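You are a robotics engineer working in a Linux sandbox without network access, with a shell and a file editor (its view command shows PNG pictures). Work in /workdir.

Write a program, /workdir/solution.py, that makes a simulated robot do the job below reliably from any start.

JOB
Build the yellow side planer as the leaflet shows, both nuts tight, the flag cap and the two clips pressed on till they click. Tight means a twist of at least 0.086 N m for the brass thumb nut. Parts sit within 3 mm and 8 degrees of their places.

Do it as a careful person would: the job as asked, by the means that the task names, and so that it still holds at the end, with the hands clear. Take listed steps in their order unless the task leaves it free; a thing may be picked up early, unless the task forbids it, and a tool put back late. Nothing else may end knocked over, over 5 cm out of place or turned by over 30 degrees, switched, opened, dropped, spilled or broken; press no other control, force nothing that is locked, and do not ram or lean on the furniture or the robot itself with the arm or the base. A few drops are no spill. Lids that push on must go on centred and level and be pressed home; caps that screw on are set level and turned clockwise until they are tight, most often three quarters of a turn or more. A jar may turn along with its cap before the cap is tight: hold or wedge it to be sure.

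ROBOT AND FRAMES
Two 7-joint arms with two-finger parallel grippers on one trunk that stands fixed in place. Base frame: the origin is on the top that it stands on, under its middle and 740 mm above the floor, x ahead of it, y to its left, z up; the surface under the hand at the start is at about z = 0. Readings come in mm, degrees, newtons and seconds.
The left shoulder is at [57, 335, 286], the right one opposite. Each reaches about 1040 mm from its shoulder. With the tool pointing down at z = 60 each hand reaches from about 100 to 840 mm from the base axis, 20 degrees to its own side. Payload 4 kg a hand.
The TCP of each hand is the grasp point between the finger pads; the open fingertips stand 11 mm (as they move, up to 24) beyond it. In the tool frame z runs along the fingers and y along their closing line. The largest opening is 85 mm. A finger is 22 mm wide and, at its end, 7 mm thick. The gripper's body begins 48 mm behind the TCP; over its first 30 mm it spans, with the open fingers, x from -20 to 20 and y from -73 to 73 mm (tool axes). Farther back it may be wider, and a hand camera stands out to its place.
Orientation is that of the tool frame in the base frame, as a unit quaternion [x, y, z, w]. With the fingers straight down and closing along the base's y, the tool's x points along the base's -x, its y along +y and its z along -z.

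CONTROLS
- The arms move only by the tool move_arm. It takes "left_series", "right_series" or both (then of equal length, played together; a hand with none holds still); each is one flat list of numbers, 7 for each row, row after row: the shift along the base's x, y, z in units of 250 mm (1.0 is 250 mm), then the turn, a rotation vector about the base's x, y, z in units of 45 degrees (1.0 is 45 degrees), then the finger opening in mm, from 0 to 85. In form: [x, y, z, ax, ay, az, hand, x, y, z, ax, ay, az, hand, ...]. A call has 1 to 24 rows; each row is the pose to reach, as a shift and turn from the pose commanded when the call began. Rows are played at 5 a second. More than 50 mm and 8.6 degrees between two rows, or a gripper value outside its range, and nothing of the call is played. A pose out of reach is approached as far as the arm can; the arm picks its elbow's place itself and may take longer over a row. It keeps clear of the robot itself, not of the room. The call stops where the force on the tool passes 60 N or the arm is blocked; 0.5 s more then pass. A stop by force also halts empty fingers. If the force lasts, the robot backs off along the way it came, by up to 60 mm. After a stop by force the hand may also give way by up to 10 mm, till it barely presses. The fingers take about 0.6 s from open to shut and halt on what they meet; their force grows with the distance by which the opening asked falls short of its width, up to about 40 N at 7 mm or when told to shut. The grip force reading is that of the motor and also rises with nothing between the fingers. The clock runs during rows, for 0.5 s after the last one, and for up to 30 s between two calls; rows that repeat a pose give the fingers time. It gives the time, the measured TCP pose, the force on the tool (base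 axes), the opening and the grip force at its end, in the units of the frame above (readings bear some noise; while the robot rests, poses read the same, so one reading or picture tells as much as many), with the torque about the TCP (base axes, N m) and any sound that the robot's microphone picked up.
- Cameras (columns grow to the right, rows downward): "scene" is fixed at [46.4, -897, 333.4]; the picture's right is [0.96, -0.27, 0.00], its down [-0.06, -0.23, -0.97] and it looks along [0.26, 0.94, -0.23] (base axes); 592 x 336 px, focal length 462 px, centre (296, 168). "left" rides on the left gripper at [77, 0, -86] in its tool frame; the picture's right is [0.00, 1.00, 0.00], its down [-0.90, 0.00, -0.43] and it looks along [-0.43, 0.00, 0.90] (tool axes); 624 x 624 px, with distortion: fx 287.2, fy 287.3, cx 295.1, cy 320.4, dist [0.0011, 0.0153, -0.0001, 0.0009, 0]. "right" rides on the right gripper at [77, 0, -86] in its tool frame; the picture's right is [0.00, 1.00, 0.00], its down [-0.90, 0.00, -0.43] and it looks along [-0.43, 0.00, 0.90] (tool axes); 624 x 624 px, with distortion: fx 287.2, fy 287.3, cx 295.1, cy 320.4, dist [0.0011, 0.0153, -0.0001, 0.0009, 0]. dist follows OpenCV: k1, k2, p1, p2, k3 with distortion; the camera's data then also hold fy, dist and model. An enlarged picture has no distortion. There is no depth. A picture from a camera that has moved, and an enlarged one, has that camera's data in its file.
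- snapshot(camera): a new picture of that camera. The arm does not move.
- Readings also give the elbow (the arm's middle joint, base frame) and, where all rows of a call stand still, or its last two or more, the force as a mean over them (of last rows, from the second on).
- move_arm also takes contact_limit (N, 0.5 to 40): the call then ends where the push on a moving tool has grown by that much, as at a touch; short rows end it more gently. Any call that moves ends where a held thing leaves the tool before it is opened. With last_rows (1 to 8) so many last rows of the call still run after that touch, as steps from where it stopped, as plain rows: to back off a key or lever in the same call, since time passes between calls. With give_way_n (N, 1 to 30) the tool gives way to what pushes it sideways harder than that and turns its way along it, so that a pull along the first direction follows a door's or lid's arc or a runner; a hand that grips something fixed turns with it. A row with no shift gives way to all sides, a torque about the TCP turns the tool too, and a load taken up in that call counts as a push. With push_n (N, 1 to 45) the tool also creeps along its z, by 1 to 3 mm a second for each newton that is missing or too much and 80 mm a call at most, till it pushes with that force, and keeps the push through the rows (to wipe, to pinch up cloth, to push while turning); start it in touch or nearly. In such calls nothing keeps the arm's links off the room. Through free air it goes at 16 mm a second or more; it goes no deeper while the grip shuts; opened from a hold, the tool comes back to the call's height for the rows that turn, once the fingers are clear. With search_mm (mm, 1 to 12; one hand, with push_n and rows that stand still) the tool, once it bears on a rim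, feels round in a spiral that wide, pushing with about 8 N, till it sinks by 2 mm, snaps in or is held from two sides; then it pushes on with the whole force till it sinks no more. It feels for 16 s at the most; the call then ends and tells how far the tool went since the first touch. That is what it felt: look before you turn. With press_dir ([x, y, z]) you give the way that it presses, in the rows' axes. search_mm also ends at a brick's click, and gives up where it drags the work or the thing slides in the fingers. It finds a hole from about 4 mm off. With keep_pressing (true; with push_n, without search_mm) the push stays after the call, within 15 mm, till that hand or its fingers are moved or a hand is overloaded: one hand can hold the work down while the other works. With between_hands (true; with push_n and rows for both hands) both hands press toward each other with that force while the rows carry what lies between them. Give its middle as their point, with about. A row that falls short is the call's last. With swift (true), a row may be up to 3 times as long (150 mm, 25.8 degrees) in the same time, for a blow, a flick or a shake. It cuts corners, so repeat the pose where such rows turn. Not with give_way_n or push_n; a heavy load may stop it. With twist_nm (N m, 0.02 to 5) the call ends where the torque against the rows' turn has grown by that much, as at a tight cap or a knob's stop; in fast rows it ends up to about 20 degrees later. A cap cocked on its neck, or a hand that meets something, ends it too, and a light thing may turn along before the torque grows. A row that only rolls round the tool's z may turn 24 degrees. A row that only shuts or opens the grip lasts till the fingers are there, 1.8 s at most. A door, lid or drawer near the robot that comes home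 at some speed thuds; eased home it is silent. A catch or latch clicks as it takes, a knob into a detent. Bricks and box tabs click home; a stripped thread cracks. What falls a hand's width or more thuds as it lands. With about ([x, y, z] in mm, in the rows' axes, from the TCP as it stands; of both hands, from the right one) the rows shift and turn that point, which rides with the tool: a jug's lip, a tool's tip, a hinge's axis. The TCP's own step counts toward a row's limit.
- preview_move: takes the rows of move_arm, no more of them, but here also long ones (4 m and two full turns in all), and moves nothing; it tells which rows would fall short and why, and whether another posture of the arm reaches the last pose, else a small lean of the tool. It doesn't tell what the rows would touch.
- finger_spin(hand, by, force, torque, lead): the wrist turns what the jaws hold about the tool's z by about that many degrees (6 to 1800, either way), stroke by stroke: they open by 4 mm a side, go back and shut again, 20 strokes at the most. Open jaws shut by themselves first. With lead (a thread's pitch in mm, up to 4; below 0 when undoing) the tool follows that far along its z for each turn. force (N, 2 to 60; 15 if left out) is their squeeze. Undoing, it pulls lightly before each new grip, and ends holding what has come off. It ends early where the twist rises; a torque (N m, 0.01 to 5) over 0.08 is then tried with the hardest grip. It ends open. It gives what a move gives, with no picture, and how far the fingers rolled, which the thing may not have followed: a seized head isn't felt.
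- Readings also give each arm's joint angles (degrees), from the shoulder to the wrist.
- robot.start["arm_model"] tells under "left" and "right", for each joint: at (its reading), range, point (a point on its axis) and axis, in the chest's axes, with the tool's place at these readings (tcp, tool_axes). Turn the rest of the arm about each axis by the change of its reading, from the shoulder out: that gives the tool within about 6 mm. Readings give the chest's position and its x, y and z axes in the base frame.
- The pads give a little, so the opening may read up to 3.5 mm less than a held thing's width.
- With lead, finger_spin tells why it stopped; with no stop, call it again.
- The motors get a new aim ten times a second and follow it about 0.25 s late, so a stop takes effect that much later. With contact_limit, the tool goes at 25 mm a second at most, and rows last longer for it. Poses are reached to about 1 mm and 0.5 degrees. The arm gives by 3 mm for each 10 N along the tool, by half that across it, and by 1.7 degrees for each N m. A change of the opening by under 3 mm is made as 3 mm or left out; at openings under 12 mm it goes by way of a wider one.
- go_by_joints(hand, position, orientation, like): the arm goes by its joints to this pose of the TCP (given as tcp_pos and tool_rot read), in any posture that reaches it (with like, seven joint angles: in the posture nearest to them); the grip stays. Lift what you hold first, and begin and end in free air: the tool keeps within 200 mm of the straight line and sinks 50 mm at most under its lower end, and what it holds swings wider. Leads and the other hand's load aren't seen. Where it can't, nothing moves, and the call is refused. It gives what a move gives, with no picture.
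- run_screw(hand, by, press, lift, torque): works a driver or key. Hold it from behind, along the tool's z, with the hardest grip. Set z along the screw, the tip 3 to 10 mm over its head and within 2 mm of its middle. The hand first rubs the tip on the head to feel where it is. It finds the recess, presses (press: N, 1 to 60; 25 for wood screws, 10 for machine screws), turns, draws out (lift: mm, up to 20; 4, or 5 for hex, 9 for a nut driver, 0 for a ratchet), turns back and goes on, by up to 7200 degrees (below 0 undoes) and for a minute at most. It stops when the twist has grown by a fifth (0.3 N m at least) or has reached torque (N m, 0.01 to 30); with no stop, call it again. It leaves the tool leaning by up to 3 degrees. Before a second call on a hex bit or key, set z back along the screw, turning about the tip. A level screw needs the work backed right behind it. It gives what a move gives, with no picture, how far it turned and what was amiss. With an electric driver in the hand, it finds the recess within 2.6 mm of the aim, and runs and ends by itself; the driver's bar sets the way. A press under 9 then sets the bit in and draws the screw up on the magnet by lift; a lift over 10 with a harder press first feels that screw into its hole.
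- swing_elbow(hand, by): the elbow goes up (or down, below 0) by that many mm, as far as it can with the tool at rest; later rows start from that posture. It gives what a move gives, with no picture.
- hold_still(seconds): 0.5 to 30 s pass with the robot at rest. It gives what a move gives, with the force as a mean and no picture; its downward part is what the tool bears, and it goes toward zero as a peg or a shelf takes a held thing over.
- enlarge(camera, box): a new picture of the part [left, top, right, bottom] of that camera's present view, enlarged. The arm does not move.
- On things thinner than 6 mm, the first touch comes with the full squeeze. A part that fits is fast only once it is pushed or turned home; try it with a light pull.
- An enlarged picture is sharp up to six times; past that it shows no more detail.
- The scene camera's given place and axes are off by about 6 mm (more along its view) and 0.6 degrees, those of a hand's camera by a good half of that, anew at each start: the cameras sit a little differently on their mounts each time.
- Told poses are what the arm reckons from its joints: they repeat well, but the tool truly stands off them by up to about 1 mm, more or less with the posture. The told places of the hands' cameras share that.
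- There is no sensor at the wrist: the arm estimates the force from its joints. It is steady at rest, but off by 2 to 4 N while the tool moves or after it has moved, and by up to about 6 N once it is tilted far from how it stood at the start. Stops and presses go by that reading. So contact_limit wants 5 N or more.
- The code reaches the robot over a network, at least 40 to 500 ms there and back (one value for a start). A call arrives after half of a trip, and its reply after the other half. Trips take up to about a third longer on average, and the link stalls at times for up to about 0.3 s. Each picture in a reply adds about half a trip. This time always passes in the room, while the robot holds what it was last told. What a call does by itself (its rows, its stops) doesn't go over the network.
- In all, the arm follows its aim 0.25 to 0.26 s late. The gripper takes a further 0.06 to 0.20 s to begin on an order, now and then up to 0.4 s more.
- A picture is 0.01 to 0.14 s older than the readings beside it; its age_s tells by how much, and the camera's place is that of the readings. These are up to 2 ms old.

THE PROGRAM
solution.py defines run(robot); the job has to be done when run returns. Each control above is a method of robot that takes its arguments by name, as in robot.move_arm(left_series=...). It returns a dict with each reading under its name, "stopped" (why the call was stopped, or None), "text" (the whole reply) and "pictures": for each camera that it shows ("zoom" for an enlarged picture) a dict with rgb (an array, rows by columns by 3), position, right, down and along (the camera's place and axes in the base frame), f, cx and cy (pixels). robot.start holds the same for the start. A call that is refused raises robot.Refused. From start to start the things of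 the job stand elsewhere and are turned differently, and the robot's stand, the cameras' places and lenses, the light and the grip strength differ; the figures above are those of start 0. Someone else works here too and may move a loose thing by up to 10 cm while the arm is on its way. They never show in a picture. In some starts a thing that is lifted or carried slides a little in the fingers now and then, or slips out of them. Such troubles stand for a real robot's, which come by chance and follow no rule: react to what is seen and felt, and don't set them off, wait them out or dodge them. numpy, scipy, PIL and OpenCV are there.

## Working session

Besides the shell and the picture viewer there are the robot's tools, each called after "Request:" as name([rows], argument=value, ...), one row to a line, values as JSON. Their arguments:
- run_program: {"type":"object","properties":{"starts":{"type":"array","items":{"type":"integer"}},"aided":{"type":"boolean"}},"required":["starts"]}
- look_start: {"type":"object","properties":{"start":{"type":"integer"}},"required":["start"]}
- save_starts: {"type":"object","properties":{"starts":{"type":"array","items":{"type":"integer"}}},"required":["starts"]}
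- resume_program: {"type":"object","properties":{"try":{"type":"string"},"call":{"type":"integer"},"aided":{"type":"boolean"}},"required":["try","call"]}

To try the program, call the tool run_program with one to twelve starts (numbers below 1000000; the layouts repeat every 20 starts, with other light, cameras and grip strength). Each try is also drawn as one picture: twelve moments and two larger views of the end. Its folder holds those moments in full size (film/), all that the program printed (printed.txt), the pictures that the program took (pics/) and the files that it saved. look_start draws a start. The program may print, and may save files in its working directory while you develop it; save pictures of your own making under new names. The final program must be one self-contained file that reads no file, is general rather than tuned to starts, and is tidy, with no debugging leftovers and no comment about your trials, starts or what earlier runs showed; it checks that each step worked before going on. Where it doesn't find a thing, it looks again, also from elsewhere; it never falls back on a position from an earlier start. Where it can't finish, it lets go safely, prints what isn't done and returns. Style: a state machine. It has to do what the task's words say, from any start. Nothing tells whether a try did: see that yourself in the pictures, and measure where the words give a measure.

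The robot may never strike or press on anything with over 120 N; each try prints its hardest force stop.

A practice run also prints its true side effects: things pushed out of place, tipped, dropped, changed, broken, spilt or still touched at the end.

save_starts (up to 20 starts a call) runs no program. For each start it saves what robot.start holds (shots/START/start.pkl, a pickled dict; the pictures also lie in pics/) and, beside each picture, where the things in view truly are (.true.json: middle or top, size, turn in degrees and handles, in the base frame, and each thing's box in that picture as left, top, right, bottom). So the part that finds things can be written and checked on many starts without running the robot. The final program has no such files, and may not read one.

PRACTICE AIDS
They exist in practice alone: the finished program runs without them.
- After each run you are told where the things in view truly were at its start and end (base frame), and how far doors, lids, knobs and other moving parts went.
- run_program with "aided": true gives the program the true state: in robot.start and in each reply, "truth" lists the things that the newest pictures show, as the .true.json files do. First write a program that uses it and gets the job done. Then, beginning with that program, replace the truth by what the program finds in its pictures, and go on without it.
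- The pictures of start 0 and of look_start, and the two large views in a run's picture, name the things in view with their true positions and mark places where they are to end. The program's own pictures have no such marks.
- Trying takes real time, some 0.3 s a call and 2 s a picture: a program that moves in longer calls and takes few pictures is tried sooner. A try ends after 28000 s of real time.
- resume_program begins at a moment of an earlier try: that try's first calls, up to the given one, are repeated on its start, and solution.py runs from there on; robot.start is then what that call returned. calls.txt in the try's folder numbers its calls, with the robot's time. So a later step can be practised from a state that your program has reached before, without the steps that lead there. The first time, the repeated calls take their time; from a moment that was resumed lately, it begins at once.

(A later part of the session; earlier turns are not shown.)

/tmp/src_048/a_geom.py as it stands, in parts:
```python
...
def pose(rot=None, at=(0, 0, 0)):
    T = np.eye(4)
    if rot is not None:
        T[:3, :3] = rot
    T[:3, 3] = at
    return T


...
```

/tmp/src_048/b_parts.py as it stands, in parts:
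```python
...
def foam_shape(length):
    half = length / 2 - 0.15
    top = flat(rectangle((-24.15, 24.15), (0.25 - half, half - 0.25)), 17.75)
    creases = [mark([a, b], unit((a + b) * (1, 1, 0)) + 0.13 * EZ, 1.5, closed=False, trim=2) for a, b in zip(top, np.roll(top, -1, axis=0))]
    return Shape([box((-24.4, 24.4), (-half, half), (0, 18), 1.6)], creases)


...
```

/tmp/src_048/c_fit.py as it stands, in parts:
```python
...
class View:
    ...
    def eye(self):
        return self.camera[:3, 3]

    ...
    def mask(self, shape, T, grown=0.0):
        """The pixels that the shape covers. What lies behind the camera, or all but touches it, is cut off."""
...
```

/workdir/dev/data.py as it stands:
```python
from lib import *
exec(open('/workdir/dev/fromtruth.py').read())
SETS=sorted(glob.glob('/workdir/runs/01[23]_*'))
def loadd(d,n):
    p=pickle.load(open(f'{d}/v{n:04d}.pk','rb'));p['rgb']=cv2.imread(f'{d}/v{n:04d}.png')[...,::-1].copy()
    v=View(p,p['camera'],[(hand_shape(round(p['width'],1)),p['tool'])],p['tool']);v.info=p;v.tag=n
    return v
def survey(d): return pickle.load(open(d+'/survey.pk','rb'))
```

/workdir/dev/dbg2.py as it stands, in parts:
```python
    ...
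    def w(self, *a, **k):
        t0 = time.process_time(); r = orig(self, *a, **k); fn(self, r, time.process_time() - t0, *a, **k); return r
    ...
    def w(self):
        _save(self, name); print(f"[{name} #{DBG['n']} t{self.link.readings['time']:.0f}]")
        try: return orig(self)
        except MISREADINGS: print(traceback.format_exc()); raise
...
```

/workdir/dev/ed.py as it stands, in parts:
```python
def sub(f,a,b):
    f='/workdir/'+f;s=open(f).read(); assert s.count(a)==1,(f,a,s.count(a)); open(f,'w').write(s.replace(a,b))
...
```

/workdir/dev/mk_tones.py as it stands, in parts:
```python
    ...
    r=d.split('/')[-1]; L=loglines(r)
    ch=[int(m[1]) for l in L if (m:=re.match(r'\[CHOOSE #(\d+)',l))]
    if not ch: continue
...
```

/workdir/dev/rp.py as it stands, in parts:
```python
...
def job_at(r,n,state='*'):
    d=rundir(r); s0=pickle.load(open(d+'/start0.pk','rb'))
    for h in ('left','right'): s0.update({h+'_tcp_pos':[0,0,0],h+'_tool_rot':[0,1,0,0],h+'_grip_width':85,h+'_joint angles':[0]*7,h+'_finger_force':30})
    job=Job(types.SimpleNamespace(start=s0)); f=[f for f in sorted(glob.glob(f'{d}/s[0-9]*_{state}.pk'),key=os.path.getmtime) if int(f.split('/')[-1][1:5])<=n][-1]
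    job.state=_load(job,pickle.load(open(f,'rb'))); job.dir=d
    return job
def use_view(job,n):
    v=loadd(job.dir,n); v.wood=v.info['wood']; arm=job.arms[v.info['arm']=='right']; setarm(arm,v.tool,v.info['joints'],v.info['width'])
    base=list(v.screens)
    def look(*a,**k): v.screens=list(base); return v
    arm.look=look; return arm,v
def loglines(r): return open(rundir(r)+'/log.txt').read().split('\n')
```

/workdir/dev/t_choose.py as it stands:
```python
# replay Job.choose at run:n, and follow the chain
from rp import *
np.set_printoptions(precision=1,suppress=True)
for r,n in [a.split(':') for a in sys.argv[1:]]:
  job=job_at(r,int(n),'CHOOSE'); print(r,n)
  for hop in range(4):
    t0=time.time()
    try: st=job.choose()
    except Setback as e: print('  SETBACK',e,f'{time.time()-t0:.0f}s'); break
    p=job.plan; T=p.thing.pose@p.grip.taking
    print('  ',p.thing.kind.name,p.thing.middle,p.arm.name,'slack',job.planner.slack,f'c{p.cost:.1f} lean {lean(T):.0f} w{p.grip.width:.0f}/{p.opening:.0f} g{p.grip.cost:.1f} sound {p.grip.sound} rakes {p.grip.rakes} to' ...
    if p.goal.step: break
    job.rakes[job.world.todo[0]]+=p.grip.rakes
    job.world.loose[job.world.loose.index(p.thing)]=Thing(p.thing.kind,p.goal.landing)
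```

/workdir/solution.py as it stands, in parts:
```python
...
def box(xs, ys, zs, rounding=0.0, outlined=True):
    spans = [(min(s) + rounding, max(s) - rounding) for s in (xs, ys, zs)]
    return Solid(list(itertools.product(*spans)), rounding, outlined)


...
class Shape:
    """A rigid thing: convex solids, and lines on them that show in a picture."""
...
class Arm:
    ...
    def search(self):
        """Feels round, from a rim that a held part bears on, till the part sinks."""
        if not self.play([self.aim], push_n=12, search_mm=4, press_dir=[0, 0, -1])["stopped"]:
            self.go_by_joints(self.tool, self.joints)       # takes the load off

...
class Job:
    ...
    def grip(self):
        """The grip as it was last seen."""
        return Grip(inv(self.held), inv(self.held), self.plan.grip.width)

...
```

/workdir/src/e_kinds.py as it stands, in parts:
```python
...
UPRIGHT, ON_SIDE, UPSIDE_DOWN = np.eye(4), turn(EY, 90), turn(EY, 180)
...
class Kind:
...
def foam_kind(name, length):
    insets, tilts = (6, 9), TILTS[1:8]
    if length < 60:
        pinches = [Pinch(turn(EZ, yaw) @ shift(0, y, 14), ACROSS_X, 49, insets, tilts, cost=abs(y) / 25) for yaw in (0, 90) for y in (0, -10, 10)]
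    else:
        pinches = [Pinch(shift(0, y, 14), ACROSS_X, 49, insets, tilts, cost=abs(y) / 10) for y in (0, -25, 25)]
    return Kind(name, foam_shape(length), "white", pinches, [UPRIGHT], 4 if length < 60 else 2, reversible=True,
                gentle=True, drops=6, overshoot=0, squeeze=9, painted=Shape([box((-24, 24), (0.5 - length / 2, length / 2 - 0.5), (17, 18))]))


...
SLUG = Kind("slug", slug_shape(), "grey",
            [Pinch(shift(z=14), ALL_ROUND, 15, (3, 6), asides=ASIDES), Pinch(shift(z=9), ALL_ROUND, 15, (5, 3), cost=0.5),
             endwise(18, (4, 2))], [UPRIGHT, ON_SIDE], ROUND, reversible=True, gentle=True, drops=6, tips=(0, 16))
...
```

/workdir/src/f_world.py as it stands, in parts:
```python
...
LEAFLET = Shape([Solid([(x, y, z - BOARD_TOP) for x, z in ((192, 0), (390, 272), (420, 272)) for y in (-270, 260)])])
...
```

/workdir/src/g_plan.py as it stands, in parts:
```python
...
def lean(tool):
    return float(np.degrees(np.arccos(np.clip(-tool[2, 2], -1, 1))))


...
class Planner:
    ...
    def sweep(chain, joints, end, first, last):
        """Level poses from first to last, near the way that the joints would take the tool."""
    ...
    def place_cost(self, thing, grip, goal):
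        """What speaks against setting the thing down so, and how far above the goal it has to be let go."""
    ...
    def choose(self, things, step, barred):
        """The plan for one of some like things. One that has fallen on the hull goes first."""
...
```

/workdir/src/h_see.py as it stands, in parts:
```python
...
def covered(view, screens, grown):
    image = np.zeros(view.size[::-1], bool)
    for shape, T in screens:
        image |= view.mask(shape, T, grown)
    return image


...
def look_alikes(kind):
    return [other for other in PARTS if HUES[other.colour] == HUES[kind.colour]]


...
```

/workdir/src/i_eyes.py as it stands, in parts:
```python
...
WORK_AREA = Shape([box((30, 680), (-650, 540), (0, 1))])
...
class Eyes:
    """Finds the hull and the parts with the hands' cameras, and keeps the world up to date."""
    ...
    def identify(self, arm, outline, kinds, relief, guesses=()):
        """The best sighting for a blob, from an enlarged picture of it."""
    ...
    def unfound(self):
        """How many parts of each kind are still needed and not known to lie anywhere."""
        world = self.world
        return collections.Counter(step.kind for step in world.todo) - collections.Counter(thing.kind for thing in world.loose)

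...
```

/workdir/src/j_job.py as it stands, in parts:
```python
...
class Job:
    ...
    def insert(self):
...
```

```bash
cd /workdir; (timeout 560 python3 dev/t_choose.py 048_start227:222 048_start233:315 > /tmp/o1.txt 2>&1 &) ; timeout 560 python3 dev/t_choose.py 048_start230:609 048_start234:828; cat /tmp/o1.txt; sed -n 345,407p runs/048_start226/log.txt | cut -c1-150
```

```text
048_start230 609
   thumb nut [274.5 -87.9  24.3] right slack 1.7 c1.9 lean 0 w18/22 g0.6 sound True rakes False to [449.  234.4  24.2] leeway 42.0 92s
   thumb nut [449.  234.4  24.2] left slack 0 c0.3 lean 0 w18/30 g0.2 sound True rakes False to [341.3 -97.5  56.9] leeway 42.0 1s
048_start234 828
   thumb nut [385.6 -71.8  24.2] right slack 1.7 c2.9 lean 10 w18/22 g1.2 sound False rakes False to [450.4 244.9  24.2] leeway 42.0 107s
   thumb nut [450.4 244.9  24.2] left slack 0 c0.3 lean 0 w18/30 g0.2 sound True rakes False to [ 344.4 -146.8   56.9] leeway 42.0 1s
048_start227 222
   slug [329.2  68.1  28.4] left slack 1 c6.2 lean 30 w15/20 g2.0 sound False rakes False to [ 464.9 -200.4   28.5] leeway 42.0 82s
   slug [ 464.9 -200.4   27. ] right slack 0 c0.1 lean 0 w15/27 g0.0 sound True rakes False to [299.4  70.8  31. ] leeway 42.0 1s
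048_start233 315
   slug [ 349.6 -125.8   30.3] left slack 0 c6.7 lean 22 w18/30 g4.2 sound False rakes False to [ 464.7 -220.1   25.5] leeway 42.0 16s
   slug [ 464.7 -220.1   25.5] right slack 0 c2.7 lean 20 w15/27 g0.0 sound True rakes False to [ 464.7 -220.1   28.5] leeway 42.0 4s
   slug [ 464.7 -220.1   27. ] right slack 0 c0.1 lean 0 w15/27 g0.0 sound True rakes False to [298.7  20.5  31. ] leeway 42.0 1s
   id#313 flag cap[273.6 292.7  21.1] up[-1.  -0.   0.3] s0.21 f0.10 v1.00 w0.21 UNSURE 1.7s
  #314 t865 go_by_ l  p[342.7 432.4 525.4] F[ 0.3 -3.9  0.4] M[0.52, -0.15, 0.03] w85.2 g0.0 dq[-1.1  0.2 -0.8 -0.6  0.   0.4  0.4] 
  #315 t874 go_by_ r  p[ 400.  -450.1  394.5] F[ 0.8 -1.7  0.7] M[0.39, -0.04, 0.07] w84.8 g0.1 dq[-0.6 -0.2 -1.   0.   0.2 -0.2 -0.5] 
   id#317 thumb nut[426.6  21.1  26.9] up[-1.  0. -0.] s0.14 f0.04 v0.93 w0.20 UNSURE 0.8s
   id#318 thumb nut[ 177.  -200.2    6.3] up[-0. -0.  1.] s0.72 f0.83 v1.00 w1.89 0.4s
   id#319 flag cap[ 204.  -257.2   20.8] up[-0.9  0.   0.4] s0.30 f0.36 v1.00 w0.49 UNSURE 3.6s
  #320 t888 go_by_ r  p[ 254.1 -559.2  524.7] F[-1.9 -1.7  0.6] M[0.42, -0.33, 0.07] w84.8 g0.0 dq[ 2.2  0.1  1.7 -0.3  0.4  0.4 -0.4] 
  #321 t895 go_by_ l  p[370.4   0.5 251.7] F[ 0.2 -0.4 -0.6] M[0.18, -0.01, 0.04] w85.2 g0.1 dq[-2.1 -0.1 -2.9 -0.2  1.1  0.2 -0.8] 
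  #323 t903 go_by_ l  p[342.9 432.1 525.7] F[ 2.  -1.9 -1. ] M[0.31, 0.0, -0.09] w85.2 g0.2 dq[ 2.4  0.2  1.8 -0.6  0.6  0.5 -0.4] 
  #324 t911 go_by_ r  p[ 370.1 -149.7  250.1] F[ 1.4 -1.7 -0.8] M[0.31, -0.08, 0.05] w84.8 g0.1 dq[-3.4  0.  -4.1 -0.   0.9 -0.2 -1.1] 
   id#326 flag cap[ 191.7 -256.6   22. ] up[-1. -0. -0.] s0.40 f0.06 v1.00 w0.64 UNSURE 3.8s
  #327 t924 go_by_ r  p[ 254.  -559.3  524.5] F[ 0.2 -1.9  0. ] M[0.31, 0.01, -0.06] w84.8 g0.0 dq[ 3.7 -0.1  2.7  0.   0.7  0.  -0.5] 
  #328 t932 go_by_ l  p[330.   61.1 351.4] F[ 1.4 -3.4 -0.5] M[0.53, 0.25, 0.04] w85.2 g0.0 dq[-3.1  0.1 -3.5 -0.4  0.5  0.5 -0.2] 
  #330 t939 go_by_ l  p[343.2 431.8 525.9] F[-0.6 -2.9 -0.5] M[0.29, -0.2, -0.01] w85.2 g0.1 dq[ 1.6  0.2  1.  -0.6  0.6  0.4 -0.5] 
  #331 t946 go_by_ r  p[ 330.  -190.2  350.7] F[ 0.4 -2.3 -2. ] M[0.4, -0.1, 0.11] w84.8 g0.1 dq[-14.5   0.2 -14.2  -0.4  -0.1   0.    0.5] 
   id#333 tail brack[ 193.8 -244.9   25.7] up[-1.  -0.2  0.1] s0.44 f0.15 v1.00 w0.52 UNSURE 3.6s
   id#334 slug[ 280.  -390.8   41.4] up[-1.  0. -0.] s0.31 f0.17 v1.00 w0.56 UNSURE 2.3s
  #335 t959 go_by_ r  p[ 253.8 -558.8  524.4] F[-0.1 -0.9 -0.3] M[0.23, -0.09, 0.0] w84.8 g0.0 dq[ 1.4  0.   1.2 -0.1  0.   0.2 -0.4] 
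  #336 t965 go_by_ l  p[329.7 330.9 301.1] F[ 1.3 -2.2  0.7] M[0.39, 0.18, -0.03] w85.2 g0.1 dq[-2.3 -0.2 -1.9 -0.1 -0.2  0.   0.4] 
   id#338 flag cap[204.9 174.2  23.8] up[-1.  -0.  -0.1] s0.38 f0.49 v1.00 w0.69 UNSURE 3.5s
  #339 t974 go_by_ l  p[342.8 432.1 525.8] F[ 1.8 -2.9 -1.7] M[0.46, -0.06, -0.15] w85.2 g0.1 dq[ 3.1  0.   2.3 -0.4  0.6  0.3 -0.5] 
  #340 t980 go_by_ r  p[ 330.2 -419.8  300.3] F[ 0.6 -1.4  1. ] M[0.3, -0.01, 0.03] w84.8 g0.1 dq[-6.2  0.4 -6.2 -0.4  0.1  0.3 -0.1] 
   id#342 flag cap[ 201.9 -257.1   21. ] up[-0. -0.  1.] s0.24 f0.38 v1.00 w0.53 UNSURE 4.0s
   surveyed; missing {'slug': 1} clutter 1
[CHOOSE #342 t980]
== slug[386.7  -1.4  27. ] up[0. 0. 1.] r c0.6 lean 0/0 w15/23 g0.0   1s
[APPROACH #342 t980]
  #343 t987 move_a1 r  p[ 330.3 -419.9  300.3] F[ 0.5 -1.6  1.2] M[0.33, -0.04, 0.05] w23.6 g0.1  
  #344 t991 go_by_ r  p[386.2  -1.1 214.9] F[-0.2  0.2 -0.3] M[-0.06, -0.23, 0.06] w23.6 g0.0 dq[ 1.4 -0.1  1.8 -0.  -0.6  0.1  0.3] 
  #345 t992 move_a5 r  p[386.5  -1.6 107.9] F[ 0.5 -1.1  1. ] M[0.12, 0.01, -0.01] w23.6 g0.0  
   confirm#346 slug[385.3  -1.4  27. ] up[-0.  0.  1.] s0.73 f0.64 v1.00 w1.47 d[-1.4  0.  -0.   0.1  0.  -0.6]
[CHOOSE #346 t992]
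== slug[385.3  -1.4  27. ] up[-0.  0.  1.] l c0.7 lean 0/0 w15/27 g0.6   1s
[APPROACH #346 t992]
  #347 t996 move_a1 l  p[342.7 432.  525.6] F[ 1.8 -3.1 -1.8] M[0.49, -0.06, -0.14] w27.2 g0.0  
  #348 t998 move_a3 r  p[387.   -0.6 214.8] F[ 0.6  0.5 -0.6] M[-0.06, -0.1, 0.08] w23.6 g0.0  
  #349 t1005 go_by_ r  p[ 254.2 -559.1  524. ] F[-0.7  0.  -0.8] M[0.11, -0.28, 0.07] w23.6 g0.0 dq[ 4.  -0.1  3.   0.1  0.7  0.  -0.7] 
  #350 t1009 go_by_ l  p[390.   -1.3 216.5] F[ 1.7 -2.7 -0.3] M[0.48, 0.22, -0.09] w27.2 g0.0 dq[-0.5 -0.  -0.7 -0.2  0.5  0.4 -0.6] 
  #351 t1010 move_a5 l  p[390.5  -1.5 109.8] F[-0.5 -1.2  0.1] M[0.21, -0.15, -0.03] w27.2 g0.1  
   confirm#352 slug[385.9  -2.   27. ] up[0. 0. 1.] s0.73 f0.61 v1.00 w1.61 d[ 0.6 -0.6 -0.   0.1 -0.  -0.1]
[GRASP #352 t1010]
  #353 t1012 move_a1 l  p[390.7  -1.8 100.1] F[-0.9 -1.6  1. ] M[0.11, -0.26, 0.04] w27.2 g0.0  
  #354 t1014 move_a9 l {'contact_limit': 10.0} p[391.   -2.2  54.6] F[ 0.  -2.5  1.3] M[0.35, -0.07, 0.1] w27.2 g0.0  
   feel#354 free d[-0.1 -0.1 -0.2  0.1 -0.   0.3] F[ 0.  -2.5  1.3]
  #355 t1015 move_a1 l  p[390.9  -2.3  54.7] F[-0.4 -2.7  1.6] M[0.36, -0.1, 0.11] w14.8 g41.5  
  #356 t1017 move_a4 l  p[392.1  -2.5  80. ] F[-1.2 -3.2 -2.3] M[0.24, -0.25, -0.23] w14.8 g40.9  
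   inhand#357 d[0.4 0.2 0.2 0.2 0.7 0. ] s0.91 n118 w14.8 0.1s
[CARRY #357 t1017]
  #358 t1020 move_a9 l  p[302.4 -81.2  84. ] F[ 2.1 -2.6 -2.9] M[0.38, 0.34, 0.04] w14.8 g40.4  
[INSERT #358 t1020]
   base#359 d[ 1.1 -0.2 -0.  -0.1  0.2 -0.1] s0.96/0.96 n577
   inhand#360 d[ 0.1 -0.   0.  -0.   0.5  0. ] s0.94 n120 w14.8 0.1s
  #361 t1021 move_a3 l  p[303.9 -80.3  72.3] F[-0.9 -2.   1.4] M[0.29, -0.09, 0.14] w14.8 g40.8  
  #362 t1023 move_a6 l {'contact_limit': 8.0} p[304.2 -81.1  58.4] F[ 1.  -2.7  4.3] M[0.53, 0.22, 0.06] w14.8 g41.1  
   feel#362 free d[ 0.2 -0.4  2.1  0.2 -0.   0.2] F[ 1.  -2.7  4.3]
   inhand#363 d[ 0.1  0.1  0.1  0.1  0.2 -0. ] s0.90 n66 w14.8 0.1s
   lower#363 ok h-0.4 e0
[RELEASE #363 t1023]
  #364 t1025 move_a1 l  p[304.1 -81.   58.4] F[ 1.2 -3.9 -0.4] M[0.52, 0.15, 0.06] w23.6 g0.1  
  #365 t1026 move_a3 l  p[304.2 -80.7 101.6] F[ 1.4 -2.9 -2.8] M[0.39, 0.21, -0.18] w23.6 g0.2  
   seat#366 slug d[ 0.  -0.   0.3 -0.  -0.4  0. ] s0.94/0.94 n86
[CHOOSE #366 t1026]
CHOOSE: no slug is to be seen
```

```bash
cd /workdir; cat > /tmp/t6.py <<'E'
import sys; sys.path.insert(0,'/workdir/dev')
from rp import *
np.set_printoptions(precision=1,suppress=True)
r='048_start226'
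L=loglines(r); i=[k for k,l in enumerate(L) if l.startswith('CHOOSE: no slug')][1]
job=job_at(r,int(sys.argv[1]),'CHOOSE'); w=job.world
print([(t.kind.name,t.middle) for t in w.loose if 'foam' in t.kind.name or 'slug' in t.kind.name])
keep=list(w.loose)
for n in map(int,sys.argv[2:]):
    try: arm,v=use_view(job,n)
    except Exception as e: print(n,'no view',e); continue
    w.loose=list(keep); E=job.eyes
    view=arm.look(); view.screens+=[(E.trunk,np.eye(4)),(LEAFLET,w.board)]
    free=view.mask(WORK_AREA,np.eye(4))&~covered(view,view.screens,6)
    idn=E.identify
    def ident(*a,**k):
        s=Eyes.identify(E,*a,**k); print('   ',n,s.thing.kind.name,s.thing.middle,s.thing.pose[2,:3],f's{s.support:.2f} f{s.fill:.2f} v{s.seen:.2f} w{s.worth:.2f}'); return s
    E.identify=ident
    E.sweep(arm,view,free,tuple(look_alikes(SLUG)),True); print(n,'missing',{k.name:c for k,c in E.unfound().items()})
E
python3 /tmp/t6.py 342 316 322 325 329 332 337 341; tail -5 runs/048_start226/printed.txt
```

```text
[('long foam float', array([335.1, 129. ,  27. ])), ('short foam float', array([171.7, 161.1,   8.9])), ('slug', array([386.7,  -1.4,  27. ]))]
    316 flag cap [ 191.1 -270.5   21.1] [-0. -0.  1.] s0.45 f0.44 v1.00 w0.75
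316 missing {'slug': 1}
    322 slug [345.7 132.7  45.3] [ 0. -0.  1.] s0.83 f0.93 v1.00 w2.12
322 missing {}
    325 slug [344.8 132.3  45.3] [ 0. -0.  1.] s0.87 f0.85 v1.00 w2.07
325 missing {}
    329 slug [345.9 133.1  45.3] [ 0. -0.  1.] s0.90 f0.93 v1.00 w1.93
329 missing {}
    332 slug [344.  132.4  45.3] [0. 0. 1.] s0.86 f0.79 v1.00 w1.95
332 missing {}
    337 slug [346.6 134.4  45.3] [-0.  0.  1.] s0.91 f0.82 v1.00 w2.05
337 missing {}
    341 flag cap [ 199.5 -259.5   19.9] [-0.5 -0.  -0.8] s0.55 f0.55 v1.00 w0.88
341 missing {'slug': 1}
CHOOSE: no slug is to be seen
CHOOSE: no slug is to be seen
CHOOSE: no slug is to be seen
Not done: slug, long foam float, short foam float, cover, tow arm, tai
calls 996 pics 630 real 5710s cpu 857s
```

```bash
cd /workdir; sed -n 28,106p src/a_geom.py; sed -n 152,173p src/a_geom.py; sed -n 28,77p src/c_fit.py; sed -n 122,260p src/c_fit.py; python3 - <<'E'
import ast,re,collections
s=open('/workdir/solution.py').read(); t=ast.parse(s)
names=collections.Counter(re.findall(r'[A-Za-z_][A-Za-z_0-9]*',s))
defs=[n.name for n in ast.walk(t) if isinstance(n,(ast.FunctionDef,ast.ClassDef))]+[x.id for n in t.body if isinstance(n,ast.Assign) for g in n.targets for x in ast.walk(g) if isinstance(x,ast.Name)]
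print('once:',[d for d in defs if names[d]<2]); print('long',[ (i+1,len(l)) for i,l in enumerate(s.split('\n')) if len(l)>140]); print([l for l in s.split('\n') if 'open(' in l or 'import' in l or re.search(r'\b(start \d|trial|debug|run \d)',l)])
E
```

```text
# ---------------------------------------------------------------- poses (4 x 4, mm and degrees)

def unit(v):
    v = np.asarray(v, float)
    return v / np.maximum(np.linalg.norm(v, axis=-1, keepdims=True), 1e-12)


def pose(rot=None, at=(0, 0, 0)):
    T = np.eye(4)
    if rot is not None:
        T[:3, :3] = rot
    T[:3, 3] = at
    return T


def shift(x=0.0, y=0.0, z=0.0):
    return pose(at=(x, y, z))


def raised(T, by):
    return shift(z=by) @ T


def rotation(vector):
    return cv2.Rodrigues(np.radians(np.asarray(vector, float)))[0]


def rotation_vector(rot):
    skew = np.array([rot[2, 1] - rot[1, 2], rot[0, 2] - rot[2, 0], rot[1, 0] - rot[0, 1]]) / 2
    cosine = (rot[0, 0] + rot[1, 1] + rot[2, 2] - 1) / 2
    if cosine < -0.9:
        return np.degrees(Rotation.from_matrix(rot[:3, :3]).as_rotvec())
    return np.degrees(skew / np.sinc(np.arctan2(np.sqrt(skew @ skew), cosine) / np.pi))


def turn(axis, degrees):
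    return pose(rotation(unit(axis) * degrees))


def inv(T):
    return pose(T[:3, :3].T, -T[:3, :3].T @ T[:3, 3])


def apply(T, points):
    return np.asarray(points, float) @ T[:3, :3].T + T[:3, 3]


def nudged(T, step):
    """T shifted by step[:3] and turned about its own origin by step[3:], in the parent's axes."""
    return pose(rotation(step[3:]) @ T[:3, :3], T[:3, 3] + step[:3])


def step_between(A, B):
    """The step for which nudged(A, step) is B."""
    return np.r_[B[:3, 3] - A[:3, 3], rotation_vector(B[:3, :3] @ A[:3, :3].T)]


def angle_between(a, b):
    return float(np.degrees(np.arccos(np.clip(unit(a) @ unit(b), -1, 1))))


def swing(a, b):
    """The smallest rotation that takes direction a to direction b."""
    axis = np.cross(unit(a), unit(b))
    if np.linalg.norm(axis) < 1e-8:
        axis = np.cross(a, EX if abs(unit(a)[0]) < 0.9 else EY)
    return rotation(unit(axis) * angle_between(a, b))


def yaw_of(T):
    return float(np.degrees(np.arctan2(T[1, 0] - T[0, 1], T[0, 0] + T[1, 1])))


def levelled(T):
    return pose(rotation(EZ * yaw_of(T)), T[:3, 3])


# ---------------------------------------------------------------- shapes

def lathe(profile, x=0.0, y=0.0, count=36, outlined=True):
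    """A turned solid from (radius, z) pairs."""
    return Solid(np.vstack([ring(x, y, z, r, count) for r, z in profile]), outlined=outlined)


def mark(corners, facing=EZ, spacing=2.0, closed=True, trim=0.0):
    """A line on a face: rows of point, direction and the face's normal."""
    corners = np.asarray(corners, float)
    rows = []
    for a, b in zip(corners, np.roll(corners, -1, axis=0) if closed else corners[1:]):
        length = np.linalg.norm(b - a) - 2 * trim
        n = max(1, round(length / spacing))
        for s in trim + (np.arange(n) + 0.5) * length / n:
            rows.append(np.r_[a + unit(b - a) * s, unit(b - a), facing])
    return np.array(rows)


def round_mark(x, y, z, radius, facing=EZ, count=24):
    points = ring(x, y, z, radius, count)
    return np.c_[points, np.cross(EZ, unit(points - (x, y, z))), np.tile(facing, (count, 1))]


class View:
    """A picture without distortion, its camera's pose, and the (shape, pose) pairs that may hide things in it."""

    def __init__(self, picture, camera, screens=(), tool=None, wood=USUAL_WOOD):
        self.picture = picture
        self.f = picture["f"]
        self.centre = np.array([picture["cx"], picture["cy"]])
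        self.size = np.array(picture["rgb"].shape[1::-1])
        self.camera = camera
        self.screens = list(screens)
        self.tool = tool
        self.wood = wood

    def shrunk(self, scale):
        size = np.round(self.size * min(scale, 1.0)).astype(int)
        cx, cy = (self.centre + 0.5) * size / self.size - 0.5
        rgb = cv2.resize(self.picture["rgb"], size, interpolation=cv2.INTER_AREA)
        return View(dict(rgb=rgb, f=self.f * size[0] / self.size[0], cx=cx, cy=cy), self.camera, self.screens, self.tool, self.wood)

    def within(self, frame):
        """The same view in another frame."""
        back = inv(frame)
        return View(self.picture, back @ self.camera, [(shape, back @ T) for shape, T in self.screens], back @ self.tool, self.wood)

    def smooth(self):
        return cv2.GaussianBlur(self.picture["rgb"].astype(np.float32), (0, 0), 0.9)

    def tones(self):
        logs = np.log(self.smooth + 4)
        return np.dstack([logs.mean(axis=2), logs[..., 0] - logs[..., 1], logs[..., 2] - logs[..., 1]])

    def colours(self):
        """For each colour, how likely each pixel is to be of it."""
        odds = {}
        for colour, (mean, spread) in TONES.items():
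            away = np.square((self.tones - np.float32(self.wood + mean)) / np.float32(spread)) @ np.ones(3, np.float32)
            odds[colour] = (1 + away / 8) ** -5.5 / float(np.prod(spread))
        total = sum(odds.values())
        return {colour: odds[colour] / total for colour in TONES}

    def likeness(self, colour):
        return sum(self.colours[tone] for tone in HUES[colour])

    @property
    def eye(self):
        return self.camera[:3, 3]



def outward(pixels):
    """Outward normals of the sides of a convex polygon, and the sides' lengths."""
    sides = np.roll(pixels, -1, axis=0) - pixels
    normals = unit(sides[:, ::-1] * (1, -1))
    if np.sum(normals * (pixels - pixels.mean(axis=0))) < 0:
        normals = -normals
    return normals, np.linalg.norm(sides, axis=1)


def edge_points(shape, T, view, spacing=5.0):
    """Where the shape's edges ought to show: points (shape's frame), picture normals, and which are outline."""
    outlines = [(s, c, p, r) + outward(p) for s, c, p, r in view.outlines(shape, T)]
    points, normals = [np.zeros((0, 3))], [np.zeros((0, 2))]
    for solid, corners, pixels, rounding, side_normals, lengths in outlines:
        if not solid.outlined:
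            continue
        ends = np.cumsum(lengths)
        along = np.arange(spacing / 2, ends[-1], max(spacing, ends[-1] / 400))
        side = np.searchsorted(ends, along)
        share = (1 - (ends[side] - along) / np.maximum(lengths[side], 1e-9))[:, None]
        local = corners[side] * (1 - share) + corners[(side + 1) % len(corners)] * share
        normal = side_normals[side]
        world = apply(T, local)
        lines = view.project(world)[0] - view.centre
        across = unit(np.c_[normal, -np.sum(normal * lines, axis=1) / view.f]) @ view.camera[:3, :3].T
        local = local + solid.rounding * across @ T[:3, :3]
        at = view.project(apply(T, local))[0]
        free = np.ones(len(at), bool)
        for other, _, polygon, grown, other_normals, _ in outlines:
            if other is not solid:
                free &= (at @ other_normals.T - np.sum(polygon * other_normals, axis=1)).max(axis=1) > grown + 1.5
        points.append(local[free])
        normals.append(normal[free])
    count = sum(map(len, points))
    if len(shape.marks):
        world = apply(T, shape.marks[:, :3])
        facing = np.sum(unit(view.eye - world) * (shape.marks[:, 6:] @ T[:3, :3].T), axis=1) > 0.2
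        facing &= ~shape.hides(T, view.eye, world + shape.marks[:, 6:] @ T[:3, :3].T * 0.3)
        shown = shape.marks[facing]
        direction = view.project(apply(T, shown[:, :3] + 0.1 * shown[:, 3:6]))[0] - view.project(world[facing])[0]
        points.append(shown[:, :3])
        normals.append(unit(direction[:, ::-1] * (1, -1)))
    points, normals = np.vstack(points), np.vstack(normals)
    outline = np.arange(len(points)) < count
    seen = view.sees(apply(T, points)) if len(points) else np.zeros(0, bool)
    return points[seen], normals[seen], outline[seen]


def sample(image, pixels):
    pixels = pixels.astype(np.float32)
    return cv2.remap(image, pixels[..., 0], pixels[..., 1], cv2.INTER_LINEAR, borderMode=cv2.BORDER_REPLICATE)


class Edges:
    """The strongest steps in a picture across each expected edge point."""

    KEPT = 4

    def __init__(self, shape, T, view, reach, colour=None):
        self.view = view
        self.points, self.normals, self.outline = edge_points(shape, T, view)
        self.found = self.strength = np.zeros((0, self.KEPT))
        if not len(self.points):
            return
        pixels, depth = view.project(apply(T, self.points))
        half = int(np.clip(reach * view.f / np.median(depth), 3, 70)) + 3
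        steps = np.arange(-half, half + 1)
        line = pixels[:, None] + self.normals[:, None] * steps[:, None]
        aside = self.normals[:, None, ::-1] * (1.5, -1.5)
        profile = sum(sample(view.smooth, line + k * aside) for k in (-1, 0, 1)) / 3
        change = (profile[:, 2:] - profile[:, :-2]) / 2
        height = np.linalg.norm(change, axis=2)
        contrast = np.linalg.norm(change / (profile[:, 1:-1] + 25), axis=2)
        middle, before, after = height[:, 1:-1], height[:, :-2], height[:, 2:]
        strength = np.where((middle >= before) & (middle > after), contrast[:, 1:-1], 0.0)
        if colour:
            likeness = view.likeness(colour)
            inner = sample(likeness, line[:, 2:-2] - 3 * self.normals[:, None])
            outer = sample(likeness, line[:, 2:-2] + 3 * self.normals[:, None])
            strength *= np.where(self.outline[:, None], 0.3 + 1.2 * np.clip(inner - outer, -0.15, 1), 1.0)
        fine = 0.5 * (before - after) / np.minimum(before - 2 * middle + after, -1e-6)
        best = np.argsort(-strength, axis=1)[:, :self.KEPT]
        offsets = np.take_along_axis(steps[2:-2] + np.clip(fine, -0.5, 0.5), best, axis=1)
        self.found = np.sum(pixels * self.normals, axis=1)[:, None] + offsets
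        self.strength = np.take_along_axis(strength, best, axis=1)

    def misses(self, T):
        """Distance (mm) from each expected point to each step, and its change with a nudge of T."""
        world = apply(T, self.points)
        pixels, depth = self.view.project(world)
        lines = (pixels - self.view.centre) / self.view.f
        across = np.c_[self.normals, -np.sum(self.normals * lines, axis=1)] @ self.view.camera[:3, :3].T
        slope = np.c_[across, np.radians(np.cross(world - T[:3, 3], across))]
        return (self.found - np.sum(pixels * self.normals, axis=1)[:, None]) * (depth / self.view.f)[:, None], slope

    def pulls(self, T, spread):
        """The likeliest step for each point: its miss, its weight and the slope."""
        miss, slope = self.misses(T)
        strongest = self.strength.max(axis=1, keepdims=True) + 1e-9
        belief = self.strength ** 2 / (self.strength ** 2 + EDGE_FLOOR ** 2) * (0.15 + 0.85 * self.strength / strongest)
        belief = belief * np.exp(-0.5 * (miss / spread) ** 2)
        best = belief.argmax(axis=1)[:, None]
        return np.take_along_axis(miss, best, axis=1)[:, 0], np.take_along_axis(belief, best, axis=1)[:, 0], slope


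@dataclass
class Fit:
    pose: np.ndarray
    support: float        # the share of expected edge points that the pictures bear out
    count: int            # how many edge points were in view


def fit_shape(shape, expected, views, sigma, reach=2.0, colour=None):
    """Moves a shape until its edges lie on those of the views, which it looks for within `reach` mm.

    sigma tells how far (mm, degrees; the views' axes) it may be from the expected pose.
    """
    def pulls(spread):
        return [np.concatenate(column) for column in zip(*(found.pulls(T, spread) for found in edges))]

    T, stiffness = expected, np.diag(1 / np.square(np.asarray(sigma, float)))
    finest = max(0.15, 0.7 * views[0].pixel_size(T[:3, 3]))
    for k in range(max(0, int(np.log(reach / finest) / 0.51)) + 3):
        spread = max(finest, reach * 0.6 ** k)
        edges = [found for found in (Edges(shape, T, view, 2 * spread, colour) for view in views) if len(found.points)]
        if not edges:
            return Fit(T, 0.0, 0)
        for _ in range(4):
            miss, weight, slope = pulls(spread)
            scaled = slope.T * (weight / (EDGE_DOUBT * spread) ** 2)
            T = nudged(T, np.linalg.solve(scaled @ slope + stiffness,
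                                          scaled @ miss + stiffness @ step_between(T, expected)))
    weight = pulls(2 * finest)[1]
    return Fit(T, float(weight.mean()), len(weight))
once: ['approach', 'grasp', 'set_aside', 'insert', 'release', 'inspect', 'recover', 'finish']
long [(280, 141), (975, 146), (979, 142), (1510, 143), (1827, 146)]
['import collections', 'import contextlib', 'import enum', 'import functools', 'import heapq', 'import itertools', 'from dataclasses import dataclass', 'import cv2', 'import numpy as np', 'from scipy.spatial import ConvexHull, QhullError', 'from scipy.spatial.distance import cdist', 'from scipy.spatial.transform import Rotation']
```

```bash
cd /workdir; for n in 280 975 979 1510 1827; do sed -n "${n}p" solution.py; done; awk 'length>136' solution.py | wc -l
```

```text
    creases = [mark([a, b], unit((a + b) * (1, 1, 0)) + 0.13 * EZ, 1.5, closed=False, trim=2) for a, b in zip(top, np.roll(top, -1, axis=0))]
        pinches = [Pinch(turn(EZ, yaw) @ shift(0, y, 14), ACROSS_X, 49, insets, tilts, cost=abs(y) / 25) for yaw in (0, 90) for y in (0, -10, 10)]
                gentle=True, drops=6, overshoot=0, squeeze=9, painted=Shape([box((-24, 24), (0.5 - length / 2, length / 2 - 0.5), (17, 18))]))
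        """The grips that reach in low, against a level way, for a thing at the foot of a column, and stay farther from that than the thing."""
        ups = [point for z in np.linspace(-1, 1, 9) for point in ring(0, 0, np.sin(z * np.pi / 2), np.cos(z * np.pi / 2), int(16.5 - 15 * z * z))]
13
```

```bash
cd /workdir; cat > /tmp/e2.py <<'E'
import sys; sys.path.insert(0,'/workdir/dev')
from ed import *
sub('src/b_parts.py','closed=False, trim=2) for a, b in zip(top','closed=False, trim=2)\n               for a, b in zip(top')
sub('src/e_kinds.py','cost=abs(y) / 25) for yaw in (0, 90)','cost=abs(y) / 25)\n                   for yaw in (0, 90)')
sub('src/e_kinds.py','''    return Kind(name, foam_shape(length), "white", pinches, [UPRIGHT], 4 if length < 60 else 2, reversible=True,
                gentle=True, drops=6, overshoot=0, squeeze=9, painted=Shape([box((-24, 24), (0.5 - length / 2, length / 2 - 0.5), (17, 18))]))''','''    top = Shape([box((-24, 24), (0.5 - length / 2, length / 2 - 0.5), (17, 18))])
    return Kind(name, foam_shape(length), "white", pinches, [UPRIGHT], 4 if length < 60 else 2, reversible=True,
                gentle=True, drops=6, overshoot=0, squeeze=9, painted=top)''')
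sub('src/g_plan.py','"""The grips that reach in low, against a level way, for a thing at the foot of a column, and stay farther from that than the thing."""','"""The grips that reach in low, against a level way, for a thing at the foot of a column, and keep off the column."""')
sub('src/h_see.py','for z in np.linspace(-1, 1, 9) for point in ring','for z in np.linspace(-1, 1, 9)\n               for point in ring')
E
python3 /tmp/e2.py; python3 dev/build.py; awk 'length>136' solution.py; cat > /tmp/t7.py <<'E'
# normal-path check: foam plans at saved states
import sys; sys.path.insert(0,'/workdir/dev')
from rp import *
np.set_printoptions(precision=1,suppress=True)
for d in sorted(glob.glob('/workdir/runs/04[05]_start*'))[int(sys.argv[1])::2]:
    r=d.split('/')[-1]; L=loglines(r); out=[]
    for name in ('long foam','short foam'):
        i=next((i for i,l in enumerate(L) if l.startswith('== '+name)),None)
        if i is None: continue
        n=int(re.match(r'\[CHOOSE #(\d+)',next(l for l in L[i::-1] if l.startswith('[CHOOSE')))[1])
        job=job_at(r,n,'CHOOSE'); t0=time.time()
        try: job.choose()
        except Setback as e: out.append(f'SETBACK {e}'); continue
        p=job.plan; T=p.thing.pose@p.grip.taking
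        e=job.planner.place_cost(p.thing,p.grip,p.goal)[1]
        out.append(f'{p.thing.kind.name[:5]} {p.arm.name[0]} slack{job.planner.slack} c{p.cost:.1f} lean{lean(T):.0f} g{p.grip.cost:.1f} early{e} {"direct" if p.goal.step else "VIA"} {time.time()-t0:.0f}s (was {L[i][L[i].index("] ",30)+2:][:24]})')
    print(r,*out,flush=True)
E
(python3 /tmp/t7.py 0 > /tmp/o1.txt 2>&1 &); python3 /tmp/t7.py 1; sleep 5; cat /tmp/o1.txt
```

```text
2637 lines
    feet = [mark([a, b], unit(np.cross(EZ, unit(b - a)) + 0.2 * EZ), 3.0, False, 6) for a, b in zip(corners, np.roll(corners, -1, axis=0))]
    return Shape([lathe([(8.5, 0), (9.0, 0.6), (9.0, 10.3), (6.9, 12.5)])], [round_mark(0, 0, 0, 2.8, -EZ), round_mark(0, 0, 0, 8.6, -EZ)])
        """How to take the thing to its seat or else to a stopover: one from which it gets there, or one that brings it nearer to that."""
        ways = ((joints, self.planner.glide(arm, joints, up, self.pillars)) for joints in self.planner.postures(arm, pick, self.pillars))
                    way = max((self.align(kind, nudged(rested, np.r_[0, 0, 0, EZ * by * k])) for k in (0, -1, 1)), key=lambda way: way[0])
            tries = [nudged(middle, np.r_[0, 0, 0, axis]) @ inv(middle) @ T for axis in by * np.r_[np.zeros((1, 3)), np.eye(3), -np.eye(3)]]
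                fits.append(fit_shape(IN_JIG[thing.kind], nudged(T, np.r_[x, y, 0, 0, 0, yaw]), [view], (2.5, 2.5, 1.5, 0.3, 0.3, 1), 2.5))
            rival = max((fit_shape(kind.shape, T, [view], (3, 3, 2, tilt / 2, tilt / 2, 2), 3.0) for T in starts), key=lambda f: f.support)
040_start201 long  l slack0 c6.7 lean37 g2.5 early6.0 direct 2s (was up[-0. -0.  1.] l c6.7 l) short l slack0 c1.3 lean0 g0.4 early3.0 direct 2s (was up[0. 0. 1.] l c0.7 lean)
040_start203 long  l slack0 c3.3 lean0 g2.5 early3.0 direct 2s (was up[ 0. -0.  1.] l c1.2 l) short l slack0 c1.8 lean10 g0.4 early4.0 direct 3s (was up[0. 0. 1.] l c1.2 lean)
040_start205 long  l slack0 c3.8 lean10 g2.5 early4.0 direct 2s (was up[0. 0. 1.] l c1.3 lean) short r slack0 c1.6 lean0 g0.4 early3.0 direct 3s (was up[0. 0. 1.] r c1.0 lean)
040_start207 long  l slack0 c3.4 lean0 g2.5 early3.0 direct 2s (was up[0. 0. 1.] l c1.2 lean) short l slack0 c3.0 lean37 g0.0 early0.0 VIA 12s (was up[0. 0. 1.] l c3.2 lean)
040_start209 long  l slack0 c3.5 lean0 g2.5 early3.0 direct 2s (was up[ 0. -0.  1.] l c1.2 l) short l slack0 c1.3 lean0 g0.4 early3.0 direct 3s (was up[ 0. -0.  1.] l c0.7 l)
040_start211 long  l slack0 c3.3 lean1 g2.5 early3.0 direct 2s (was up[ 0. -0.  1.] l c1.0 l) short l slack0 c1.6 lean0 g0.4 early3.0 direct 3s (was up[0. 0. 1.] l c1.0 lean)
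045_start213 long  l slack0 c3.5 lean0 g2.5 early3.0 direct 2s (was up[ 0. -0.  1.] l c1.1 l) short r slack0 c2.0 lean0 g0.4 early3.0 direct 4s (was up[ 0. -0.  1.] r c1.4 l)
045_start215 long  r slack0 c4.0 lean0 g2.5 early4.0 direct 2s (was up[-0.  -0.2  1. ] r c1.) short l slack0 c1.9 lean10 g0.4 early4.0 direct 3s (was l c1.3 lean 10/10 w49/61)
045_start217 long  l slack0 c3.7 lean10 g2.5 early4.0 direct 2s (was up[-0. -0.  1.] l c1.3 l) short r slack0 c1.3 lean0 g0.4 early3.0 direct 3s (was up[-0. -0.  1.] r c0.7 l)
045_start219 long  l slack0 c3.3 lean1 g2.5 early3.0 direct 2s (was up[ 0. -0.  1.] l c1.0 l) short l slack0 c1.3 lean0 g0.4 early3.0 direct 3s (was up[ 0. -0.  1.] l c0.7 l)
045_start221 long  l slack0 c6.8 lean37 g2.5 early6.0 direct 2s (was up[-0.  0.  1.] l c6.8 l) short l slack0 c1.3 lean0 g0.4 early3.0 direct 3s (was up[0. 0. 1.] l c0.7 lean)
045_start223 long  l slack0 c3.3 lean0 g2.5 early3.0 direct 2s (was up[-0.  0.  1.] l c1.1 l) short l slack0 c1.8 lean10 g0.4 early4.0 direct 3s (was up[0. 0. 1.] l c1.2 lean)
040_start200 long  l slack0 c3.3 lean1 g2.5 early3.0 direct 2s (was up[-0.  0.  1.] l c1.0 l) short l slack0 c1.3 lean0 g0.4 early3.0 direct 3s (was up[0. 0. 1.] l c0.7 lean)
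040_start202
040_start204 long  l slack0 c3.3 lean0 g2.5 early3.0 direct 2s (was up[ 0. -0.  1.] l c0.9 l) short l slack0 c1.3 lean0 g0.4 early3.0 direct 3s (was up[0. 0. 1.] l c0.7 lean)
040_start206 long  l slack0 c3.3 lean0 g2.5 early3.0 direct 2s (was up[-0. -0.  1.] l c0.9 l) short r slack0 c1.6 lean0 g0.4 early3.0 direct 3s (was up[-0.  0.  1.] r c1.0 l)
040_start208 long  l slack0 c3.3 lean1 g2.5 early3.0 direct 2s (was up[-0.  0.  1.] l c1.0 l) short l slack0 c1.3 lean0 g0.4 early3.0 direct 3s (was up[0. 0. 1.] l c0.7 lean)
040_start210 long  l slack0 c3.3 lean0 g2.5 early3.0 direct 2s (was up[ 0. -0.  1.] l c1.1 l) short l slack0 c1.7 lean10 g0.4 early4.0 direct 3s (was up[0. 0. 1.] l c1.1 lean)
045_start212 long  l slack0 c3.3 lean0 g2.5 early3.0 direct 2s (was up[ 0. -0.  1.] l c1.1 l) short r slack0 c2.0 lean10 g0.4 early4.0 direct 3s (was up[-0.  0.  1.] r c1.4 l)
045_start214 long  l slack0 c3.3 lean0 g2.5 early3.0 direct 2s (was up[ 0. -0.  1.] l c1.0 l) short r slack0 c1.8 lean0 g0.4 early3.0 direct 4s (was up[0. 0. 1.] r c1.2 lean)
045_start216 long  l slack0 c3.6 lean0 g2.5 early3.0 direct 2s (was up[-0.  0.  1.] l c1.2 l) short r slack0 c1.8 lean3 g0.0 early6.0 direct 3s (was up[-0.  -0.4  0.9] r c1.)
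045_start218 long  l slack0 c3.3 lean0 g2.5 early3.0 direct 2s (was up[ 0. -0.  1.] l c0.9 l) short l slack0 c1.3 lean0 g0.4 early3.0 direct 3s (was up[0. 0. 1.] l c0.7 lean)
045_start220 long  l slack0 c3.3 lean1 g2.5 early3.0 direct 2s (was up[ 0. -0.  1.] l c1.0 l) short l slack0 c1.3 lean0 g0.4 early3.0 direct 3s (was up[0. 0. 1.] l c0.7 lean)
045_start222 long  l slack0 c3.3 lean0 g2.5 early3.0 direct 2s (was up[0. 0. 1.] l c1.0 lean) short r slack0 c1.4 lean0 g0.4 early3.0 direct 2s (was up[-0. -0.  1.] r c0.8 l)
```

```bash
cd /workdir; cat > /tmp/t8.py <<'E'
import glob,re,collections,numpy as np
R=[]
for f in sorted(glob.glob('/workdir/runs/0*/log.txt')):
    L=open(f).read().split('\n'); kind=None
    for i,l in enumerate(L):
        m=re.match(r'== ([a-z ]+)\[([^\]]*)\].* lean (\d+).* g(\S+)',l)
        if m: kind=m[1].strip(); ln=int(m[3]); z=float(m[2].split()[2]); g=m[4]
        if l.startswith('[GRASP') and kind and 'foam' in kind:
            blk=L[i+1:i+9]; j=[k for k,x in enumerate(blk) if 'feel#' in x]
            if not j: continue
            m=re.search(r' ([lr])  p\[([^\]]*)\].* w(\S+) g(\S+)',blk[j[0]+1]); m0=re.search(r' p\[([^\]]*)\]',blk[j[0]-1]); m2=re.search(r' w(\S+) g(\S+)',blk[j[0]+2])
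            if not m or not m0 or not m2: continue
            rest=[]
            for x in L[i+1:]:
                if x.startswith('[INSERT') or x.startswith('[RECOVER') or x.startswith('[SET_A'): break
                rest.append(x)
            slip=any('left the tool' in x or 'slipped' in x or 'did not shut' in x for x in rest)
            if any('TEST' in x for x in rest): continue
            depth=z+9-(float(m0[1].split()[2])-21*np.cos(np.radians(ln)))
            R.append((f.split('/')[-2],kind[:1],ln,g,round(depth,1),float(m[3]),float(m[4]),m2[1],m2[2],slip))
print(len(R))
for r in R:
    if r[4]>7.5 or r[2]>=25: print(r)
A=np.array([(r[4],r[5],r[6],r[9],int(r[0][:3])) for r in R],float)
for lo,hi in ((0,38),(38,41),(41,42),(42,43),(43,44),(44,46),(46,60)):
    s=(A[:,1]>=lo)&(A[:,1]<hi); print('w',lo,hi,s.sum(),'slips',A[s,3].sum(),'g',np.round(np.percentile(A[s,2],[10,50,90]),1) if s.any() else '')
for lo,hi in ((0,5),(5,5.5),(5.5,6),(6,6.5),(6.5,7.5),(7.5,30)):
    s=(A[:,0]>=lo)&(A[:,0]<hi); print('depth',lo,hi,s.sum(),'slips',A[s,3].sum(),'w',np.round(np.percentile(A[s,1],[10,50,90]),1) if s.any() else '')
E
python3 /tmp/t8.py
```

```text
270
('017_start21', 'l', 37, '0.0', np.float64(5.4), 43.2, 2.2, '43.2', '1.9', False)
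('019_start21', 'l', 37, '0.0', np.float64(5.5), 41.6, 2.9, '41.6', '2.5', False)
('021_start47', 's', 30, '0.0', np.float64(5.5), 43.6, 2.4, '43.6', '2.2', False)
('031_start101', 'l', 37, '0.0', np.float64(5.1), 36.7, 25.3, '40.0', '3.5', False)
('031_start107', 's', 30, '0.0', np.float64(5.4), 41.2, 2.6, '41.2', '3.1', False)
('031_start114', 's', 19, '0.4', np.float64(10.3), 41.3, 3.4, '41.3', '3.1', False)
('038_start141', 'l', 37, '2.5', np.float64(7.6), 42.6, 9.0, '40.7', '2.8', True)
('038_start147', 's', 37, '0.4', np.float64(7.5), 40.8, 3.1, '40.8', '3.0', False)
('040_start201', 'l', 37, '2.5', np.float64(6.9), 40.4, 5.5, '40.4', '4.7', False)
('040_start207', 's', 37, '0.0', np.float64(4.3), 41.7, 3.2, '41.7', '3.0', False)
('045_start221', 'l', 37, '2.5', np.float64(8.2), 41.3, 3.2, '41.3', '2.8', False)
w 0 38 14 slips 12.0 g [13.1 18.6 26.5]
w 38 41 89 slips 19.0 g [2.9 4.2 6. ]
w 41 42 120 slips 21.0 g [2.7 3.5 4.3]
w 42 43 20 slips 6.0 g [2.7 3.2 9.2]
w 43 44 13 slips 4.0 g [1.7 2.  2.4]
w 44 46 12 slips 7.0 g [1.6 2.4 3.2]
w 46 60 2 slips 2.0 g [0.2 0.8 1.4]
depth 0 5 17 slips 5.0 w [40.5 41.1 43.6]
depth 5 5.5 68 slips 13.0 w [38.9 41.2 43.3]
depth 5.5 6 111 slips 31.0 w [39.9 41.2 42.5]
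depth 6 6.5 62 slips 20.0 w [38.4 41.2 43.1]
depth 6.5 7.5 8 slips 1.0 w [39.9 41.2 42.9]
depth 7.5 30 4 slips 1.0 w [40.9 41.3 42.2]
```

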